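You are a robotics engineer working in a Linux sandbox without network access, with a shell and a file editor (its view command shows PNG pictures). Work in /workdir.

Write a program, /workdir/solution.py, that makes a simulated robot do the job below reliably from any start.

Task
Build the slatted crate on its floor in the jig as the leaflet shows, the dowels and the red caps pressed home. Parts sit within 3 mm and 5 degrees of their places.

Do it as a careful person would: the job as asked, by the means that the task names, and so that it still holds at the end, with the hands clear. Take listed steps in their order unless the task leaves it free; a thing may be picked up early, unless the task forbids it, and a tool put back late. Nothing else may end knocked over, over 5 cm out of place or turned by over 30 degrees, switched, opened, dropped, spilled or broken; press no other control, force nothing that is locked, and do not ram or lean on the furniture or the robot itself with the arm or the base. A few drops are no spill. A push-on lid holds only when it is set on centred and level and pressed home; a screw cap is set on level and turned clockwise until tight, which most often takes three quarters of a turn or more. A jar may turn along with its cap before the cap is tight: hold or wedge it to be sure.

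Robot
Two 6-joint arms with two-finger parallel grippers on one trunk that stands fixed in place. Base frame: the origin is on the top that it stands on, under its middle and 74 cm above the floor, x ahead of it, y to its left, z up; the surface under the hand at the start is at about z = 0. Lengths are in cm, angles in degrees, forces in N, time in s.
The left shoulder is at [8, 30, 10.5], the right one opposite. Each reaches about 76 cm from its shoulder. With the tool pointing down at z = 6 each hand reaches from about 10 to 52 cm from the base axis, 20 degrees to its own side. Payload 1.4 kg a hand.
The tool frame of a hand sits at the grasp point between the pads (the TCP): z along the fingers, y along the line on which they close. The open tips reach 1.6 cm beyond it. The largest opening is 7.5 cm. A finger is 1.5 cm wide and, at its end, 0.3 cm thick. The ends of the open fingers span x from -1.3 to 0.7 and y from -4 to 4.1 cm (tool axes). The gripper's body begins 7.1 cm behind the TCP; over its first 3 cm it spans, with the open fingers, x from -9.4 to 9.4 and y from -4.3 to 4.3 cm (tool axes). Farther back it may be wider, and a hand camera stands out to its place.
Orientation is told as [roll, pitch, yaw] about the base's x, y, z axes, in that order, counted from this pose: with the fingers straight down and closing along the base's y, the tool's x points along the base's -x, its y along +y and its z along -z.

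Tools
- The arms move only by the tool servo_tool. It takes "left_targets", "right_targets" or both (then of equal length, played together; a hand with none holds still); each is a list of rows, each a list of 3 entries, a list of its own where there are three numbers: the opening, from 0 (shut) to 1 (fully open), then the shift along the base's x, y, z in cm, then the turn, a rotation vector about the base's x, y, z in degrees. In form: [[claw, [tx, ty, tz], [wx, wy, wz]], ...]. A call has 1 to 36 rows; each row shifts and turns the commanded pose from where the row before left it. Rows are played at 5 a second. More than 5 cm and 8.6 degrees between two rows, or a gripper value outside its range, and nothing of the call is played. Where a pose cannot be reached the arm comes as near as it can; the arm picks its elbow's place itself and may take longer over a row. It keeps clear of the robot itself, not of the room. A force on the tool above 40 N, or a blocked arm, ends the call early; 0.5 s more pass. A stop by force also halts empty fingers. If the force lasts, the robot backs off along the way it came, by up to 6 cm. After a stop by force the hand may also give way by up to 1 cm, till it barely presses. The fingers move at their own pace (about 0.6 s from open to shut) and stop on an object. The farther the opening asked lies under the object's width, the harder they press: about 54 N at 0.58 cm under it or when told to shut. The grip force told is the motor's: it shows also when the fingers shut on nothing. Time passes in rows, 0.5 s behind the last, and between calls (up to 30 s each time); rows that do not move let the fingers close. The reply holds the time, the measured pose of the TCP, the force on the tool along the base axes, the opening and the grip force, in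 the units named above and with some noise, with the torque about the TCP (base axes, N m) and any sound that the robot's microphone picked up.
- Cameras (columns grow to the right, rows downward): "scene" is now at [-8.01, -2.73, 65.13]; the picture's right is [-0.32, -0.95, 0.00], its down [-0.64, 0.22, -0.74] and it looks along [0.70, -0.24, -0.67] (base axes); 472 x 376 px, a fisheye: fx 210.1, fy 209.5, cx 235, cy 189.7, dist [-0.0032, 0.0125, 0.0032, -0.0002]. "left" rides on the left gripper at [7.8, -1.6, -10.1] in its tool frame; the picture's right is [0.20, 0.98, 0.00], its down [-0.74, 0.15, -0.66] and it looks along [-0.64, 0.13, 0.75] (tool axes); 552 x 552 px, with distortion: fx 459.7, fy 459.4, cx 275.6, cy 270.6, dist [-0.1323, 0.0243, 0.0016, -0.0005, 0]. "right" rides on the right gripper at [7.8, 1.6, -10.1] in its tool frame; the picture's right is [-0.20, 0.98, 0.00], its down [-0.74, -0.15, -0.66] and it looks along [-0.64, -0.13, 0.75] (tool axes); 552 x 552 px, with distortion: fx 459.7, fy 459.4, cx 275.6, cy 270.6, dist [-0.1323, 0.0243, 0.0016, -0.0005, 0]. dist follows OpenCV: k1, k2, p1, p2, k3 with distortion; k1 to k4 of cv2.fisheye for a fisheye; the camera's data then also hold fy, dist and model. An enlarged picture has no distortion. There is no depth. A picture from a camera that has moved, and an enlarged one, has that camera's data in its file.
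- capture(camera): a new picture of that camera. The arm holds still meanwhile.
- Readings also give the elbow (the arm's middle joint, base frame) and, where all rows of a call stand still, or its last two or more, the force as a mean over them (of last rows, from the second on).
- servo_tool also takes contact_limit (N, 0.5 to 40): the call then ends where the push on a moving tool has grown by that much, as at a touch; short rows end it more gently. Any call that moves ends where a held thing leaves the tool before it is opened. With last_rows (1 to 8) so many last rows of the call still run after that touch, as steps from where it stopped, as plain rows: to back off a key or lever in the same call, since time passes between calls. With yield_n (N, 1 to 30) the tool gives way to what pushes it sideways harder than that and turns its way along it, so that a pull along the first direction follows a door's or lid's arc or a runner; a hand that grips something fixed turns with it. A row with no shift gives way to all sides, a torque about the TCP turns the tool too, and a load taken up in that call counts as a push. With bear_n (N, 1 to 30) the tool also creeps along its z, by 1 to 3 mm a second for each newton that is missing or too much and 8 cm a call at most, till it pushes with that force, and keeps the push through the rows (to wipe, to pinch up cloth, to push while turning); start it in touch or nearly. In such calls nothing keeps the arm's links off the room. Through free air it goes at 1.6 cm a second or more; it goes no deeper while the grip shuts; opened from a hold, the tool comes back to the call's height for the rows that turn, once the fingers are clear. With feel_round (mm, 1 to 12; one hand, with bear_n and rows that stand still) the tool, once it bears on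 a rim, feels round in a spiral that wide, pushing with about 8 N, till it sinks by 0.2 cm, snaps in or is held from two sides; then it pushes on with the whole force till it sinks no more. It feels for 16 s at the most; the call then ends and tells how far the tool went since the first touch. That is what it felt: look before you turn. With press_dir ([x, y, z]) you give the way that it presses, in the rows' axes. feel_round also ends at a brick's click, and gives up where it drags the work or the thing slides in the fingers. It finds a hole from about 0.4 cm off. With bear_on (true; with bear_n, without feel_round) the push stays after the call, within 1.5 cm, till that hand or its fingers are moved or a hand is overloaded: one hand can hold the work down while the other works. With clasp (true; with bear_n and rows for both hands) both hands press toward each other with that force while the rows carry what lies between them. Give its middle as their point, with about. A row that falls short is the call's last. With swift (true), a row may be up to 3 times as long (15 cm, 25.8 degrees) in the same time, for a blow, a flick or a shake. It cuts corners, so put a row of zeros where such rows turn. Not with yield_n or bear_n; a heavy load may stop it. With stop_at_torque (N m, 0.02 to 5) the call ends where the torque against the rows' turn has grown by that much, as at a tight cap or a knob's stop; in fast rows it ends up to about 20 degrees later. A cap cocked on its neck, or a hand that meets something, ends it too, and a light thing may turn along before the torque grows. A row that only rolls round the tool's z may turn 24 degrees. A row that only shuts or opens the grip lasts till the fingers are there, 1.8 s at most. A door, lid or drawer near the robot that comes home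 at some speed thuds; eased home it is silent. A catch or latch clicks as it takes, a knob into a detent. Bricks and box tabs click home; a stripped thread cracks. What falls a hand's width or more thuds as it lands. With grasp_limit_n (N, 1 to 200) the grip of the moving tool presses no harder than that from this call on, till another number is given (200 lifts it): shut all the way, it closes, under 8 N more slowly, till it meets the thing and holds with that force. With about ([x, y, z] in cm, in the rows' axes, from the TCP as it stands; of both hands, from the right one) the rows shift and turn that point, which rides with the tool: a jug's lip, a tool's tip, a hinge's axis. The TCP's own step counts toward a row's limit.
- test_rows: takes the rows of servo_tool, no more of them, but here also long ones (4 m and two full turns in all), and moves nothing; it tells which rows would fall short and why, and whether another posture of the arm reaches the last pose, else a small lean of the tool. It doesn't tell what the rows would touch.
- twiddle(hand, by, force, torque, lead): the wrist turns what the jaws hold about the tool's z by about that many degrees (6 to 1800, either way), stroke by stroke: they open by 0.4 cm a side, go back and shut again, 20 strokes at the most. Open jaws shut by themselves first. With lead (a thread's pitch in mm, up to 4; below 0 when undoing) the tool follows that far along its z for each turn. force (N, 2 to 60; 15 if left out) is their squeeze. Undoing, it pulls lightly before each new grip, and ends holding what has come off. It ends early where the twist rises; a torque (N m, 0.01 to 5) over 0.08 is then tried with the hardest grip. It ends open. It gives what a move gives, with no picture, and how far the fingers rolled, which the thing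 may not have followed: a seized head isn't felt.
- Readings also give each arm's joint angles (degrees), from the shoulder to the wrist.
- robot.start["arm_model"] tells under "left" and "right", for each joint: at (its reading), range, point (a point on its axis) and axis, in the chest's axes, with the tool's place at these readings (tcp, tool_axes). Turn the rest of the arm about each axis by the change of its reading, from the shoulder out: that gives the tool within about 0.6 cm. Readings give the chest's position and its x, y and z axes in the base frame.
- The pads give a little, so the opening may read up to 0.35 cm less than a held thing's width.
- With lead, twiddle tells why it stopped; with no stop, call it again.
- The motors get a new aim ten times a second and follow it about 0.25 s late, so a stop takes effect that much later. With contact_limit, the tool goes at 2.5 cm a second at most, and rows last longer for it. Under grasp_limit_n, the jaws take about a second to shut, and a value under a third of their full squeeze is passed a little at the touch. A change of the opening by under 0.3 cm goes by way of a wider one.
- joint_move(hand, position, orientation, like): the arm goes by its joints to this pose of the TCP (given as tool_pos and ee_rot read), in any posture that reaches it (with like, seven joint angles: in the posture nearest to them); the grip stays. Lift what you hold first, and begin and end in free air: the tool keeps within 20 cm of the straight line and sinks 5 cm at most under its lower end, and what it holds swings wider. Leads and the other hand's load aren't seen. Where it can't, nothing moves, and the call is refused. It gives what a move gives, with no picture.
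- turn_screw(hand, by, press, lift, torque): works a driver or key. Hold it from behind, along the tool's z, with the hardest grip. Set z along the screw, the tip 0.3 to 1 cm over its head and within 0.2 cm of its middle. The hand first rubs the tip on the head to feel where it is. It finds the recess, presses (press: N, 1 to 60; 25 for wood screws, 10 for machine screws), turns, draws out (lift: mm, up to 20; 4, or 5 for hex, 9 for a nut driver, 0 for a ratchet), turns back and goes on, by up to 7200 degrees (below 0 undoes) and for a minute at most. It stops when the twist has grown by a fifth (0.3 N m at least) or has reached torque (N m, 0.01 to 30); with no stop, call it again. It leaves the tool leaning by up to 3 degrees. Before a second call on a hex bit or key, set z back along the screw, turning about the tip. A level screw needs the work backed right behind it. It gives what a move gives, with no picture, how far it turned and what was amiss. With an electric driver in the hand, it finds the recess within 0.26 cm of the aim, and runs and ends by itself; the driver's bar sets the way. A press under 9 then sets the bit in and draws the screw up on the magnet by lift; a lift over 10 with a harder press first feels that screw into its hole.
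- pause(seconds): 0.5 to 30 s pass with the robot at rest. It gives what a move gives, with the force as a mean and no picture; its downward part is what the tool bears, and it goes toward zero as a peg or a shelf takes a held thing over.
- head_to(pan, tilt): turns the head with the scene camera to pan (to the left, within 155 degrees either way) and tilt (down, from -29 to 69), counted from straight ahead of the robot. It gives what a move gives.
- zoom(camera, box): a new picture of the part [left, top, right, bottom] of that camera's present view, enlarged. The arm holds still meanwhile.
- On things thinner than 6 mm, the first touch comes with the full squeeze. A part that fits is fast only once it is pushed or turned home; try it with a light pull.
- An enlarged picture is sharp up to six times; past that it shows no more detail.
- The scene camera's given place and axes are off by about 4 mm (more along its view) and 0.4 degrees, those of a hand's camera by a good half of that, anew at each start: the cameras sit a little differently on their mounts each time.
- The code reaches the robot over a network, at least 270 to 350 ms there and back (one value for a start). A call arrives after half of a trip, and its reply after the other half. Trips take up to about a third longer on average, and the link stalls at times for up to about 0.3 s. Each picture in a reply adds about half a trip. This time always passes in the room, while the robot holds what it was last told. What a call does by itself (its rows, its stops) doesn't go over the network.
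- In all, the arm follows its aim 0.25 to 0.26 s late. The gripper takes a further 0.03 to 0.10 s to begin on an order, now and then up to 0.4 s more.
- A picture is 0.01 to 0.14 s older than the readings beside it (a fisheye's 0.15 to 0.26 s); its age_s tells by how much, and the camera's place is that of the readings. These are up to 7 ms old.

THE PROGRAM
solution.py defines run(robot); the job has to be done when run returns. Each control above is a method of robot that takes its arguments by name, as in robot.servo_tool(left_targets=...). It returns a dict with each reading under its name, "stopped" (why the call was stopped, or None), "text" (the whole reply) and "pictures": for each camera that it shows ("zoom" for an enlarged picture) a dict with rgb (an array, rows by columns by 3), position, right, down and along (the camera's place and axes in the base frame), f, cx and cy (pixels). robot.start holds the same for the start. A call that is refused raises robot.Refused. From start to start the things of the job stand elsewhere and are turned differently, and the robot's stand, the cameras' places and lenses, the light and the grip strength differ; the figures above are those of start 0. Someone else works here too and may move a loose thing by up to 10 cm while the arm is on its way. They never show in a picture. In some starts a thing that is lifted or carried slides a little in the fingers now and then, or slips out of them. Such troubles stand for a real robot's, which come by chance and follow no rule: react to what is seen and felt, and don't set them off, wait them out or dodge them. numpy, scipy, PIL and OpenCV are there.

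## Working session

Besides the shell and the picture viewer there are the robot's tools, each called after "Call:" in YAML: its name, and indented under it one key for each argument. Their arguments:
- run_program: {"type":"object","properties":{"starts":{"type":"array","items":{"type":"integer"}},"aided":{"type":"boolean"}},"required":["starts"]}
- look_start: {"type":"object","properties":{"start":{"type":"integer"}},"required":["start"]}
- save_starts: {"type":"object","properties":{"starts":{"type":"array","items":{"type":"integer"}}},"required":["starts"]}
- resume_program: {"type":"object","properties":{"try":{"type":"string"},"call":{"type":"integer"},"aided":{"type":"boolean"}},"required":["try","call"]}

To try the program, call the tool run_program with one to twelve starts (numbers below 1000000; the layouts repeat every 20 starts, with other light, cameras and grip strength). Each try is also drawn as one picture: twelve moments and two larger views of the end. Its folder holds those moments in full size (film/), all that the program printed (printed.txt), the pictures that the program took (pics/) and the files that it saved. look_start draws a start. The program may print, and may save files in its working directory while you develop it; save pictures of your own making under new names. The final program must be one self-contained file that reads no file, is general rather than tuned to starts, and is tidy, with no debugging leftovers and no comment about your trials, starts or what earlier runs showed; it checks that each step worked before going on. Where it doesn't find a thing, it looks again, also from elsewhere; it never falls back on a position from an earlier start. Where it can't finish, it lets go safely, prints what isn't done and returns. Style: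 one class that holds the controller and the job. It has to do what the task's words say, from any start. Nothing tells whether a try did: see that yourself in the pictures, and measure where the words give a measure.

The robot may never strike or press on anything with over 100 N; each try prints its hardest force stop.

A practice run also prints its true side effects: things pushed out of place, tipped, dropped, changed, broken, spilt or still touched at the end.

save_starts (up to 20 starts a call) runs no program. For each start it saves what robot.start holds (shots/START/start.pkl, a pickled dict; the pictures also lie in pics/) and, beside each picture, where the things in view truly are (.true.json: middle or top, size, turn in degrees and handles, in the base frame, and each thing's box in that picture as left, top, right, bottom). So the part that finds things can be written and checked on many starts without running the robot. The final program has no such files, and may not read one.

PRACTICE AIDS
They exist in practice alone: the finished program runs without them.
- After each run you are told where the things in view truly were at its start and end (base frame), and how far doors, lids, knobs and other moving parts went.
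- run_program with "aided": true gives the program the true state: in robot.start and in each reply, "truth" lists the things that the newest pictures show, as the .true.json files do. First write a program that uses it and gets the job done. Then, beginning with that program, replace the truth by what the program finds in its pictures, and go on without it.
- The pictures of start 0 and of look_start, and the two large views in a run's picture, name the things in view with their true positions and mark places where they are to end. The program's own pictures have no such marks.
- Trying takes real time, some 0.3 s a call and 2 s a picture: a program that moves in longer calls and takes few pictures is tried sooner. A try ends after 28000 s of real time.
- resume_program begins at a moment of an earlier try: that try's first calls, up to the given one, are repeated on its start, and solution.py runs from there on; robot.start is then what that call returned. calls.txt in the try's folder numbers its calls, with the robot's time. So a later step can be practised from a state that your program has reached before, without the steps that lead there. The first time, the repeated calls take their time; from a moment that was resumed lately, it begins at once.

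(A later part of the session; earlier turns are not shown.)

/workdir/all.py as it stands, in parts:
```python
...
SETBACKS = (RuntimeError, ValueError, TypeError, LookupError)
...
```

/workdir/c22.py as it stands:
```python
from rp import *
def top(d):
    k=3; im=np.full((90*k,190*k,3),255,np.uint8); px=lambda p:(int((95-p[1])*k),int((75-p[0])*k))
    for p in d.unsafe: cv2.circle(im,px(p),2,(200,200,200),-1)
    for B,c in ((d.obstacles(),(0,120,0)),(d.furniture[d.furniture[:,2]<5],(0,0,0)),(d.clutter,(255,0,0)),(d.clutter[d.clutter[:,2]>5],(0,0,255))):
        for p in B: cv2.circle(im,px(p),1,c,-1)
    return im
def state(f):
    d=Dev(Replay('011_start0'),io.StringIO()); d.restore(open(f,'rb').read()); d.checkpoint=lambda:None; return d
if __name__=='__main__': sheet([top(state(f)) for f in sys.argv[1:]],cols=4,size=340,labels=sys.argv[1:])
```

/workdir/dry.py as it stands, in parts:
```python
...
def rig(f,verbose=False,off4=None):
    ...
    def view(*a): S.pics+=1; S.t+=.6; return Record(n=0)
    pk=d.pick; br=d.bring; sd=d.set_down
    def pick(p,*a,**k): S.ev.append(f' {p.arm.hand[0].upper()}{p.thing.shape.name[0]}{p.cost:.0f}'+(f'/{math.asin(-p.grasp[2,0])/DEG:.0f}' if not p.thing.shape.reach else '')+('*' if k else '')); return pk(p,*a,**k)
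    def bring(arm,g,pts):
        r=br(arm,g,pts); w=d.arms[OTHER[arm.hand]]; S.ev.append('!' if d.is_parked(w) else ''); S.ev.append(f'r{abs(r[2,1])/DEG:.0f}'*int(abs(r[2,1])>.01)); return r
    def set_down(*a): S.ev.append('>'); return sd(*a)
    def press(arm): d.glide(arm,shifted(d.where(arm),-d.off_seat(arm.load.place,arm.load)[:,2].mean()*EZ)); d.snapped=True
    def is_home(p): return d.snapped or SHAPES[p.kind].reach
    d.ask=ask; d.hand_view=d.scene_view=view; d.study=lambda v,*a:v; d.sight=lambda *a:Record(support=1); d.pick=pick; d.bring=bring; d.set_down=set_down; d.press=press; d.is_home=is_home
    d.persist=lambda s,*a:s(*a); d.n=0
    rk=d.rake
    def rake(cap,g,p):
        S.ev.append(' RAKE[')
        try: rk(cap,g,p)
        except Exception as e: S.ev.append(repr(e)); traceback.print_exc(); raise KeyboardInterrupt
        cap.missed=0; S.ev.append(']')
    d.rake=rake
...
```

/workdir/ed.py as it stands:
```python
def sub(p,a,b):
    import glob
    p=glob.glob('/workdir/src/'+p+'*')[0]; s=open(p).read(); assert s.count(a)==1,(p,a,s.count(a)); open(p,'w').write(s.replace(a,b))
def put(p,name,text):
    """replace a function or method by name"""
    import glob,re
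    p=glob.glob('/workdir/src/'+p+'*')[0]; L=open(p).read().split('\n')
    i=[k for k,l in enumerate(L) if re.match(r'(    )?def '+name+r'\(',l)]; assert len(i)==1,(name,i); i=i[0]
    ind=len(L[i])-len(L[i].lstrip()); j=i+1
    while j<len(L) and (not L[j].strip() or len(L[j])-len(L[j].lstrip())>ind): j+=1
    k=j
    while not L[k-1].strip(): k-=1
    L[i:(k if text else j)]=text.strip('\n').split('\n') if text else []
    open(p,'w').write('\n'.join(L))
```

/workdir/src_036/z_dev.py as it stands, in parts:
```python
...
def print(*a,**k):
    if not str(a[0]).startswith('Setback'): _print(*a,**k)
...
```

```bash
cd /workdir; cat src/p_job.py; cat mk.py
```

```text
    # ------------------------------------------------------------ fitting the parts
    # A place takes one kind of part at its sockets. The part meets the work at the level `mouth` and ends at `level`.

    def on_floor(self, point):
        return carry(self.floor.T, point)

    def mouth(self, socket):
        """Where the next part meets the work at a socket: at the top of its dowel, if it has one."""
        if socket in self.dowels:
            return carry(self.where(self.dowels[socket]), DOWEL_LENGTH * EZ)
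        return self.on_floor(SOCKETS[socket])

    def seat(self, place, part=None):
        """The pose in which a part ends in a place; of those that are alike, the one nearest to how it is turned."""
        shape, T = SHAPES[place.kind], self.where(part)
        points = self.on_floor(SOCKETS[place.sockets] + place.level * EZ)
        if shape.reach:
            return bar_pose(shape, *points, math.copysign(1, (points[0] - points[1]) @ T[:3, 0]))
        return upright(T, points[0])

    def off_seat(self, place, part):
        """How far each corner of a part is from where it is to end."""
        return carry(self.where(part) - self.seat(place, part), part.shape.hull)

    def is_started(self, place, part):
        """Whether a part is past the mouths of a place."""
        return (np.abs(self.off_seat(place, part)).max(0) < (0.8, 0.8, place.mouth - place.level - 0.2)).all()

    def sockets_by_end(self, place, part):
        along = carry(inverse(self.where(part)), self.on_floor(SOCKETS[place.sockets]))[:, 0]
        return dict(zip(np.copysign(1, along), place.sockets))

    def assign(self, place, part):
        place.part, part.place, part.fitted, part.pressed = part, place, True, False
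        if place.kind == "dowel":
            self.dowels[place.sockets[0]] = part
        else:
            part.sockets = self.sockets_by_end(place, part)

    def unassign(self, part):
        self.attach(part, None, self.where(part), 0.1, DEG)
        self.dowels = {socket: dowel for socket, dowel in self.dowels.items() if dowel is not part}
        part.place.part, part.fitted, part.sockets = None, False, {}

    def disturb(self, sockets, lean):
        """After a touch the floor may have shifted, and the dowels, these most, lean otherwise with all on them."""
        self.loosen(self.floor, (0.03, 0.03, 0), (0, 0, 0.15 * DEG))
        for socket, dowel in self.dowels.items():
            if dowel.parent is self.floor:
                self.loosen(dowel, 0, (EX + EY) * (lean if socket in sockets else lean / 2))
        for part in self.things:
            if part.sockets and part.parent is self.floor:
                self.loosen(part, (0.3, 0.3, 0), (0, 0, 2 * DEG))
            for end, socket in part.sockets.items():
                self.tie(part, end * part.shape.reach * EX, self.dowels[socket])

    def watch(self, arm):
        """Sees the load and the work under it with every camera that is in place."""
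        load = arm.load
        if load.sockets:
            self.disturb(load.sockets.values(), 0.8 * DEG)
        own = self.study(self.check_load(arm), load)
        views = self.outside_views(arm)
        seen = [self.sight(self.study(view, load), load, 0.35) for view in views]
        self.say("    v load", [fit and round(fit.support, 2) for fit in seen])  #DEV
        if best_support(seen) < 0.5:
            self.find_in_hand(arm, views + [own])

    def bring(self, arm, goal, points):
        """Carries the load to a pose over its goal, which it returns; the other hand comes to watch these points."""
        track = self.plan_place(arm, arm.load.shape, inverse(arm.load.T), goal, self.obstacles(), 0.4)[1]
        self.study(self.scene_view(self.on_floor(6 * EZ), 16))
        self.carry_to(arm, track)
        around = (points[:, None] + lattice((-1.2, -1.2, -2.5), (1.2, 1.2, 2.5), 2.5)).reshape(-1, 3)
        self.post(self.arms[OTHER[arm.hand]], around, (24, 30, 37, 46), (12, 22, 34), heading(points.mean(0) + 9 * EX))
        self.loosen_load(arm, 0.1, DEG)
        self.watch(arm)
        return track[0]

    def line_up(self, arm, wanted, point):
        """Steers and watches in turn until the load has the pose wanted(), with most care for one point of it."""
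        load, slant = arm.load, (0.9 if arm.load.shape.reach > 8 else 1.3) * DEG
        for attempt in range(6):
            step = as_step(inverse(self.where(load)) @ wanted())
            if size(step[:3]) > 0.6 or size(step[3:]) > slant:
                self.glide(arm, wanted() @ inverse(load.T), 0.5)
            self.settle(arm, carry(load.T, point), carry(wanted(), point))
            self.say("  settled", (carry(self.where(load), point) - carry(wanted(), point)) * 10)  #DEV
            self.watch(arm)
            miss = carry(self.where(load), point) - carry(wanted(), point)
            tilt = turn_vector((inverse(self.where(load)) @ wanted())[:3, :3])
            self.say("  line_up", miss * 10, tilt / DEG)  #DEV
            if max(size(miss * [1, 1, 0.4]) / 0.15, size(tilt) / (1.3 * slant)) < 1 + attempt / 6:
                self.settle(arm, carry(load.T, point), carry(wanted(), point), 0.055)
                return
        raise RuntimeError(f"the {load.shape.label} won't line up")

    def feed(self, arm, point, target):
        """Feeds a point of the load down to a target just below; True if nothing held it back."""
        grasped, aim = carry(arm.load.T, point), target
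        for _ in range(3):
            self.nudge(arm, grasped, aim, 0)
            behind = (carry(self.where(arm), grasped) - target)[2]
            self.say("  feed", (carry(self.where(arm), grasped) - target) * 10, self.reading[arm.hand + "_wrist_force"])  #DEV
            if behind < 0.15 or self.reading[arm.hand + "_wrist_force"][2] > 9:
                break
            aim = aim - min(behind, 0.2) * EZ
        return behind < 0.22

    def insert(self, arm, socket, point, posed):
        """Gets a point of the load past the mouth at a socket; posed(p) is the load's pose with that point at p."""
        load = arm.load
        for aside in ASIDES:
            self.line_up(arm, lambda: posed(self.mouth(socket) + aside + HOVER * EZ), point)
            free = self.feed(arm, point, self.mouth(socket) + aside - BITE * EZ)
            self.disturb([socket], 0.5 * DEG)
            self.loosen_load(arm, 0.04, 1.5 * DEG)
            if load.sockets or not free:
                self.watch(arm)
            else:
                self.study(self.check_load(arm), load)
            if free and self.has_entered(load, point, socket):
                return
            here = carry(self.where(load), point)
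            self.nudge(arm, carry(load.T, point), np.r_[here[:2], self.mouth(socket)[2] + HOVER + 0.1], 0)
            self.disturb([socket], DEG)
            self.loosen_load(arm, 0.1, 2 * DEG)
            self.watch(arm)
        raise RuntimeError(f"the {load.shape.label} won't go in")

    def has_entered(self, part, point, socket):
        miss = carry(self.where(part), point) - self.mouth(socket)
        self.say("  entered", socket, miss * 10)  #DEV
        return miss[2] < -0.21 and size(miss[:2]) < 0.6

    def thread(self, arm, place, roll):
        """Gets the tops of two dowels into the holes of the held bar, one end after the other."""
        bar, sockets = arm.load, self.sockets_by_end(place, arm.load)

        def hole(end):
            return np.array([end * bar.shape.reach, 0, -SLAT_THICK / 2])

        def tilted(end, p, rise):
            return bar_pose(bar.shape, p, self.mouth(sockets[-end]) + rise * EZ, end, roll)

        def ease(end):
            q = joints_for(arm, tilted(end, self.mouth(sockets[end]) + HOVER * EZ, RAISED) @ inverse(bar.T))
            return -9 if q is None else min(joint_room(arm, q), 6 * DEG) - carry(bar.T, hole(end))[0] * 1e-4

        first = max(sockets, key=ease)
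        for end, rise in ((first, RAISED), (-first, -BITE - 0.1)):
            self.insert(arm, sockets[end], hole(end), lambda p: tilted(end, p, rise))
            bar.sockets[end] = sockets[end]
        if not self.has_entered(bar, hole(first), sockets[first]):
            raise RuntimeError(f"the {bar.shape.label} came off its first dowel")

    def deliver(self, place):
        """Fetches a part and gets it started in its place; returns the arm that holds it.

        The holes' play lets a bar be started a little rolled, where the wrist is near its stop.
        """
        shape, depth = SHAPES[place.kind], place.mouth - place.level
        rolls = (0, -2.5, 2.5, -4.5, 4.5, -6.5, 6.5) if shape.reach else (0,)
        goal = [((roll / 2.7) ** 2, descent(T @ hinge(0, roll * DEG), depth + 1.2, max(depth - 2, 0.15)))
                for T in alike(shape, self.seat(place)) for roll in rolls]
        arm = self.fetch(place.kind, goal)
        T = self.bring(arm, goal, self.on_floor(SOCKETS[place.sockets] + place.mouth * EZ))
        if shape.reach:
            self.thread(arm, place, math.asin(T[2, 1]))
        else:
            self.insert(arm, place.sockets[0], ORIGIN, lambda p: upright(self.where(arm.load), p))
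        self.assign(place, arm.load)
        return arm

    def let_down(self, arm):
        """Sets two dowels upright by the bar on them, and lowers it as far as there is room for the hand."""
        bar, balls = arm.load, self.obstacles()
        rise = max(min(self.off_seat(bar.place, bar)[:, 2].mean(), bar.place.mouth - bar.place.level - 1), 0.1)
        seated = self.seat(bar.place, bar) @ inverse(bar.T)
        self.glide(arm, shifted(seated, rise * EZ), 0.3, learn=0)
        while rise > 0.5 and self.posture(arm, shifted(seated, (rise - 0.5) * EZ), (2.4, 3.4), balls, 0.4) is not None:
            rise -= 0.5
        self.glide(arm, shifted(seated, rise * EZ), 0.6, learn=0)
        self.say("  let down", round(rise, 1), (self.where(arm) - shifted(seated, rise * EZ))[:3, 3] * 10, self.reading[arm.hand + "_wrist_force"])  #DEV

    def press(self, arm):
        """Slides the load down, then pushes harder and harder, each joint giving its share, until it snaps in."""
        way = self.off_seat(arm.load.place, arm.load)[:, 2].mean() - SNAP_TRAVEL - 0.05
        if way > 0.15:
            self.glide(arm, shifted(self.where(arm), -way * EZ), 0.25, learn=0)
        start, links = arm.q, link_poses(arm.told, arm.q)
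        lever = levers(arm, links, links[6][:3, 3])
        sinking = joints_for(arm.told, shifted(links[6], -0.1 * EZ)) - start
        rest, lag = start, FRICTION_LAG * np.clip(sinking / (0.1 * DEG), -1, 1)
        for force in (12, 17, 21, 25, 29, 33, 37):
            self.play(arm, [tool_pose(arm.told, rest + lag + force * lever / STIFFNESS)])
            sunk = links[6][2, 3] - tool_pose(arm.told, arm.q)[2, 3]
            rest = start + sinking * sunk / 0.1
            self.say("  press", force, self.snapped, round(way, 2), (tool_pose(arm.told, arm.q) - links[6])[:3, 3] * 10, self.reading[arm.hand + "_wrist_force"])  #DEV
            arm.load.pressed = force > 30
            if self.snapped or sunk > 1.5:
                break
        self.play(arm, [tool_pose(arm.told, rest)])

    def set_upright(self, arm):
        """Swings a dowel about its foot, by itself or by its cap, until it stands upright."""
        part = arm.load
        self.disturb(part.place.sockets, DEG * len(part.sockets))
        self.loosen_load(arm, 0.15, 2 * DEG)
        self.watch(arm)
        foot = self.on_floor(SOCKETS[part.place.sockets[0]] - DOWEL_DEPTH * EZ)
        grasped = carry(part.T, carry(inverse(part.T), EZ) * EZ)
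        stem = carry(self.where(arm), grasped) - foot
        self.say("  upright", stem[:2] * 10)  #DEV
        if size(stem[:2]) > 0.1:
            swing = pose(turn(np.cross(unit(stem), EZ)), foot)
            self.glide(arm, swing @ shifted(self.where(arm), -foot), 0.3, learn=0)
        self.settle(arm, grasped, foot + size(stem) * EZ, 0.07)

    def leave(self, arm):
        """Lets go of a fitted part, which is then expected in its seat, and takes the hand away."""
        part, place = arm.load, arm.load.place
        rise = 0 if self.snapped or part.shape.reach else max(self.off_seat(place, part)[:, 2].mean(), SNAP_TRAVEL)
        parent, T = self.floor, self.seat(place, part)
        if place.kind == "cap":
            parent = self.dowels[place.sockets[0]]
            T = self.where(parent) @ pose(p=(DOWEL_LENGTH - CAP_DEPTH) * EZ)
        self.release(arm, parent, shifted(T, rise * EZ), (0.03, 0.03, 0.25 if rise else 0.02), 0.002)
        self.withdraw(arm)
        self.disturb(place.sockets, 1.3 * DEG)

    def drive_home(self, arm, regripped=False):
        """Takes the fitted load to its seat and lets go; a first hold that is too slanted is no good for pressing."""
        if arm.load.shape.reach:
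            self.let_down(arm)
        else:
            if regripped or abs(math.asin(-self.where(arm)[2, 0]) - PRESS_PITCH) < 13 * DEG:
                self.press(arm)
            self.set_upright(arm)
        self.leave(arm)

    def regrip(self, part):
        plan = self.plan_fetch([part])
        if plan is None:
            raise RuntimeError(f"the {part.shape.label} can't be reached in its place")
        return self.pick(plan)

    def is_home(self, place):
        """Whether a part that was let go was heard to snap in, or is seen down in its seat after any due press."""
        part = place.part
        views = [self.study(self.scene_view(self.on_floor(6 * EZ), 16), part)]
        views += [self.study(self.hand_view(arm), part) for arm in self.arms.values() if not self.is_parked(arm)]
        seen = [self.sight(view, part, 0.3) for view in views]
        there = any(seen) or False not in seen
        if part.shape.reach and (False in seen or best_support(seen) < 0.5):
            there = self.find_on_dowels(part, views)
        off = self.off_seat(place, part)
        self.say("  home", [fit and round(fit.support, 2) for fit in seen], off.min(0) * 10, off.max(0) * 10)  #DEV
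        if not (self.snapped or there and self.is_started(place, part)):
            self.unassign(part)
            part.missed = 0 if there else LOST
            raise RuntimeError(f"the {part.shape.label} isn't in its place")
        if not (self.snapped or off[:, 2].max() < (0.35 if part.shape.reach else 0.15 if part.pressed else -np.inf)):
            return False
        level = np.array([0.002, 0.002, 1]) if part.shape.reach else 1
        self.pin(part, self.floor, inverse(self.floor.T) @ self.seat(place, part), (9, 9, 0.02), level)
        return True

    def find_on_dowels(self, bar, views):
        """Finds by these pictures how high each end of a bar hangs on its dowel; False if they don't show it."""
        seat, reach = self.seat(bar.place, bar), bar.shape.reach

        def suppose(rises):
            T = shifted(seat, np.mean(rises) * EZ) @ hinge(1, (rises[0] - rises[1]) / (2 * reach))
            self.attach(bar, self.floor, T, 0.2, 1.5 * DEG)
            self.loosen(bar, 0, 4 * DEG * EX)

        pairs = itertools.product(np.arange(0, bar.place.mouth - bar.place.level + 0.7, 0.7), repeat=2)
        hurdles = {rises: 0.33 if any(rises) else 0.25 for rises in pairs if np.ptp(rises) < reach / 2.2}
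        return self.adopt_likeliest(bar, views, suppose, hurdles)

    def fit(self, place):
        """Fits a part in its place, or goes on from where a setback left that."""
        if any(arm.shunned for arm in self.arms.values()):
            self.check_crate()
        self.find_lost(place)
        if place.part is None:
            self.drive_home(self.deliver(place))
        if not self.is_home(place):
            self.drive_home(self.regrip(place.part), regripped=True)
            if not self.is_home(place):
                raise RuntimeError(f"the {place.part.shape.label} won't go home")

    def leaning_places(self):
        """Sees from two sides whether the crate stands upright; if not, the cap farthest off is to be redone."""
        tops = self.on_floor(SOCKETS + DOWEL_TOP * EZ)
        for arm in self.nearest_arms(tops.mean(0)):
            if self.post(arm, np.r_[tops, self.on_floor(SOCKETS)], (28, 35, 44), (30, 45, 60), 0.0):
                self.study(self.hand_view(arm))
        self.study(self.scene_view(self.on_floor(6 * EZ), 16))
        caps = [part for part in self.things if part.shape.name == "cap"]
        leans = [size(self.off_seat(cap.place, cap).mean(0)[:2]) for cap in caps]
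        self.say("  square", *(self.off_seat(cap.place, cap).mean(0) * 10 for cap in caps))  #DEV
        worst = caps[np.argmax(leans)]
        worst.pressed = False
        return [worst.place] if max(leans) > 0.26 else []

    # ------------------------------------------------------------ the job

    def persist(self, step, *arguments):
        """Takes a step. After a setback it frees the hands and tries again, shunning the posture that it was in."""
        for arm in self.arms.values():
            arm.shunned = []
        for attempt in range(TRIES):
            try:
                if attempt:
                    self.free_hands()
                return step(*arguments)
            except SETBACKS as setback:
                self.setback(setback)  #DEV
                print(f"Setback: {setback}.")
                if self.attempt:
                    self.attempt[0].shunned.append(self.attempt[1])
                self.attempt = None
                if attempt == TRIES - 1:
                    raise

    def assemble(self):
        """Follows the leaflet. The dowels farthest from the arm by the rack come first."""
        for dowel in self.loose("dowel")[:1]:
            foot = FOOT[self.nearest_arms(self.where(dowel)[:3, 3])[0].hand]
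            self.todo.sort(key=lambda place: (place.kind == "dowel") * -size(self.seat(place)[:3, 3] - foot))
        for _ in range(4):
            while self.todo:
                with suppress(*SETBACKS):
                    self.persist(self.rake_out)
                self.snapped = False
                self.persist(self.fit, self.todo[0])
                self.todo.pop(0)
            self.todo = self.persist(self.leaning_places)
            if not self.todo:
                return
        raise RuntimeError("the crate leans")

    def stand_back(self):
        """Puts down what a hand still holds, and parks both arms."""
        self.free_hands()
        self.set_down_loads()
        for arm in self.arms.values():
            self.park(arm)

    def build(self):
        try:
            self.survey()
            self.assemble()
            print("The crate is built.")
        except SETBACKS as setback:
            left = [SHAPES[place.kind].label for place in self.todo] or ["the last look at the crate"]
            print(f"Stopped because {setback}. Not done: {', '.join(left)}.")
        try:
            self.persist(self.stand_back)
        except SETBACKS as setback:
            print(f"Not done: taking the hands clear, because {setback}.")


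def run(robot):
    CrateBuilder(robot).build()
import sys,glob,base64,zlib
s=''.join(open(f).read() for f in sorted(glob.glob('/workdir/src/[a-w]_*.py')))
if 'final' in sys.argv: s=''.join(l for l in s.splitlines(True) if '#DEV' not in l)
else:
    s+=open('/workdir/src/z_dev.py').read()
    for a in sys.argv[1:]:
        if a.endswith('.pkl'): s=s.replace('RESUME=None','RESUME=%r'%base64.b64encode(zlib.compress(open(a,'rb').read())))
        elif a.isdigit(): s=s.replace('STOP_AFTER=99','STOP_AFTER='+a)
        else: s+=open(a).read()
compile(s,'s','exec'); open('/workdir/solution.py','w').write(s); print(len(s.splitlines()),'lines')
```

```bash
cd /workdir; cat sdry.sh; (time sh sdry.sh) 2>&1 | tail -28 | cut -c1-150
```

```text
timeout 570 python dry.py $1 0 1 2 3 4 5 6 7 8 9 > o1.txt 2>&1 & timeout 570 python dry.py $1 10 11 12 13 14 15 16 17 18 19 > o2.txt 2>&1; wait; cat o1.txt o2.txt | grep -v '^    '
  File "/workdir/dry.py", line 28, in <lambda>
  File "/workdir/src/z_dev.py", line 75, in g
  File "/workdir/all.py", line 2729, in fit
  File "/workdir/all.py", line 2607, in deliver
  File "/workdir/all.py", line 2139, in fetch
  File "/workdir/dry.py", line 21, in pick
  File "/workdir/src/z_dev.py", line 75, in g
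  File "/workdir/all.py", line 2006, in pick
  File "/workdir/all.py", line 1989, in check_lying
AttributeError: 'types.SimpleNamespace' object has no attribute 'marks'
Traceback (most recent call last):
  File "/workdir/dry.py", line 45, in <module>
  File "/workdir/dry.py", line 39, in dry
  File "/workdir/all.py", line 2779, in assemble
  File "/workdir/dry.py", line 28, in <lambda>
  File "/workdir/src/z_dev.py", line 75, in g
  File "/workdir/all.py", line 2729, in fit
  File "/workdir/all.py", line 2607, in deliver
  File "/workdir/all.py", line 2139, in fetch
  File "/workdir/dry.py", line 21, in pick
  File "/workdir/src/z_dev.py", line 75, in g
  File "/workdir/all.py", line 2006, in pick
  File "/workdir/all.py", line 1989, in check_lying
AttributeError: 'types.SimpleNamespace' object has no attribute 'marks'

real	0m0.650s
user	0m0.971s
sys	0m0.142s
```

```bash
cd /workdir; grep -n "support" dry.py | cut -c1-220; sed -i 's/Record(support=/Record(marks=np.zeros(99),support=/' dry.py; python - <<'E'
from ed import *
sub('p_','''        except SETBACKS as setback:
            left =''','''        except Exception as setback:
            left =''')
sub('p_','''        except SETBACKS as setback:
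            print(f"Not done''','''        except Exception as setback:
            print(f"Not done''')
E
(time sh sdry.sh) 2>&1 | tail -26 | cut -c1-110
```

```text
27:    d.ask=ask; d.hand_view=d.scene_view=view; d.study=lambda v,*a:v; d.sight=lambda *a:Record(support=1); d.pick=pick; d.bring=bring; d.set_down=set_down; d.press=press; d.is_home=is_home
/st_0 ok t 1256 calls 345 pics 324 cpu 13  Rd1/20 Rd0/10 Rd0/10 Rd0/10 Rl2 Ll2? Rs2?? Rs1? Rg2 Lg3 Rs2 Rs2 Rl3
/st_1 ok t 1392 calls 379 pics 358 cpu 17 ??? RAKE[ Ll7??????>]??? Ld3/53 Ld0/10?????? Rd2/40???!??? Ld0/10???
/st_2 ok t 1245 calls 344 pics 319 cpu 11  Rd0/10 Rd0/10 Rd0/10 Rd0/10?????? Rl2??? Rl2 Rs1 Rs0 Rg2 Rg3???????
/st_3 ok t 1443 calls 380 pics 351 cpu 26 ??? RAKE[ Rg15??????>]?????? Rd2/35??? Ld0/10? Rd1/20? Rd0/10 Rd0/10
/st_4 ok t 1507 calls 403 pics 361 cpu 19  RAKE[ Ll12???>] Ld1/20 Ld2/20 Ld2/25 Ld0/10 Rd2/25!? Ld0/10? Ll3r2 
/st_5 ok t 1264 calls 345 pics 318 cpu 12  Rd0/10 Rd0/10 Rd0/10 Rd0/10 Rl1 Rl1??? Rs1??? Rs0 Rg2 Rg3 Rs1 Rs0 R
/st_6 ok t 1393 calls 387 pics 366 cpu 19  RAKE[ Ll6???>] Ld2/34 Ld0/10 Ld2/40??? Ld0/10??? Rd2/40 Ld0/10 Rd1/
/st_7 ok t 1347 calls 368 pics 333 cpu 13  Ld2/35 Ld0/10 Ld2/40??? Ld0/10??? Rd2/35 Ld0/10 Rd1/20??? Ll2??? Ll
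/st_8 ok t 1408 calls 385 pics 365 cpu 24  RAKE[ Ll8???>] RAKE[ Ll5???>] Ld1/14 Ld1/14 Ld2/24 Ld0/10 Ld2/29 Ld
/st_9 ok t 1423 calls 383 pics 356 cpu 17  RAKE[ Ll6???>] Ld0/10 Ld1/14 Ld1/19 Ld2/29 Ld0/10 Ll3r2 Ll2?????? L
st_10 ok t 1248 calls 343 pics 319 cpu 10  Rd0/10 Rd0/10 Rd0/10 Rd0/10? Rl2?r2 Rl1 Rs1??? Rs0??? Rg3r2 Rg3 Rs1
st_11 ok t 1273 calls 343 pics 315 cpu 13 ????????? Rd2/35??? Ld0/10? Rd1/20 Rd0/10? Rd0/10? Rl3 Ll1?? Ls3? Rs
st_12 ok t 1433 calls 390 pics 364 cpu 28  RAKE[ Rl5???>] RAKE[ Rl5???>] Rd2/25 Ld1/15 Rd0/10 Rd0/10 Rd0/10 Rl
st_13 ok t 1262 calls 344 pics 319 cpu 12  Ld0/10 Ld1/15 Ld1/20 Ld2/25? Ll3?r2 Ll2??? Ls0??? Ls0 Lg3r2 Lg2 Ls1
st_14 ok t 1373 calls 379 pics 361 cpu 16  RAKE[ Ll7???>] Ld2/35 Ld0/10 Ld2/40??? Ld0/10??? Rd2/40 Ld0/10 Rd1/
st_15 ok t 1251 calls 347 pics 320 cpu 13  Rd0/10 Rd0/10 Rd0/10 Rd1/15 Rl4r2?????? Rl2????????? Rs1????????? R
st_16 ok t 1243 calls 335 pics 319 cpu 13  Ld0/10 Ld0/9 Ld0/9 Ld1/14 Ll4r2 Ll2??? Ls1??? Ls0 Lg4r2 Lg3 Ls1??? 
st_17 ok t 1252 calls 344 pics 324 cpu 13  Ld1/15 Ld1/15 Ld1/20 Ld2/30??? Ld0/10??? Ll5r4 Ll3r2 Ls0 Ls0 Lg5r4 
st_18 ok t 1311 calls 347 pics 323 cpu 14 ?????? Rd3/36??? Ld0/10? Rd1/21 Rd0/11 Rd0/11 Ll4 Ll2 Ls2 Rs1 Lg4 Lg
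st_19 ok t 1354 calls 368 pics 352 cpu 18  RAKE[ Ll10???>] Ld0/9 Ld1/14 Ld1/19 Ld2/24 Ll2 Ll2? Ls0? Ls0? Lg3 L

real	2m52.209s
user	5m22.033s
sys	0m0.265s
```

```bash
cd /workdir; python mk.py final; awk 'length>120' solution.py | head; grep -n "DEV\|self.say\|open(\|pickle\|truth" solution.py | head; rm -rf src_038; cp -r src src_038; head -40 solution.py
```

```text
2789 lines
"""Builds the slatted crate: four dowels, six layers of slats, four caps.

One Kalman filter holds the errors of the arms and cameras and the poses of all
parts. Each picture corrects it, by fitting the parts' outlines to its edges.
Grasps and paths are planned against that model, and each step is checked by
sight, grip width and sound before the next. Lengths are in cm, angles in radians.
"""
import itertools
import math
from contextlib import contextmanager, suppress
from functools import lru_cache
from types import SimpleNamespace as Record

import cv2
import numpy as np
from numpy.lib.stride_tricks import sliding_window_view
from scipy import ndimage
from scipy.sparse.csgraph import dijkstra
from scipy.spatial import ConvexHull, KDTree
from scipy.spatial.transform import Rotation

DEG = math.pi / 180
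EX, EY, EZ = np.eye(3)
ORIGIN = np.zeros(3)


# ---------------------------------------------------------------- poses

def pose(R=np.eye(3), p=(0, 0, 0)):
    T = np.eye(4)
    T[:3, :3], T[:3, 3] = R, p
    return T


def turn(vector):
    return cv2.Rodrigues(np.asarray(vector, float))[0]


def turn_vector(R):
    return Rotation.from_matrix(R).as_rotvec()
```

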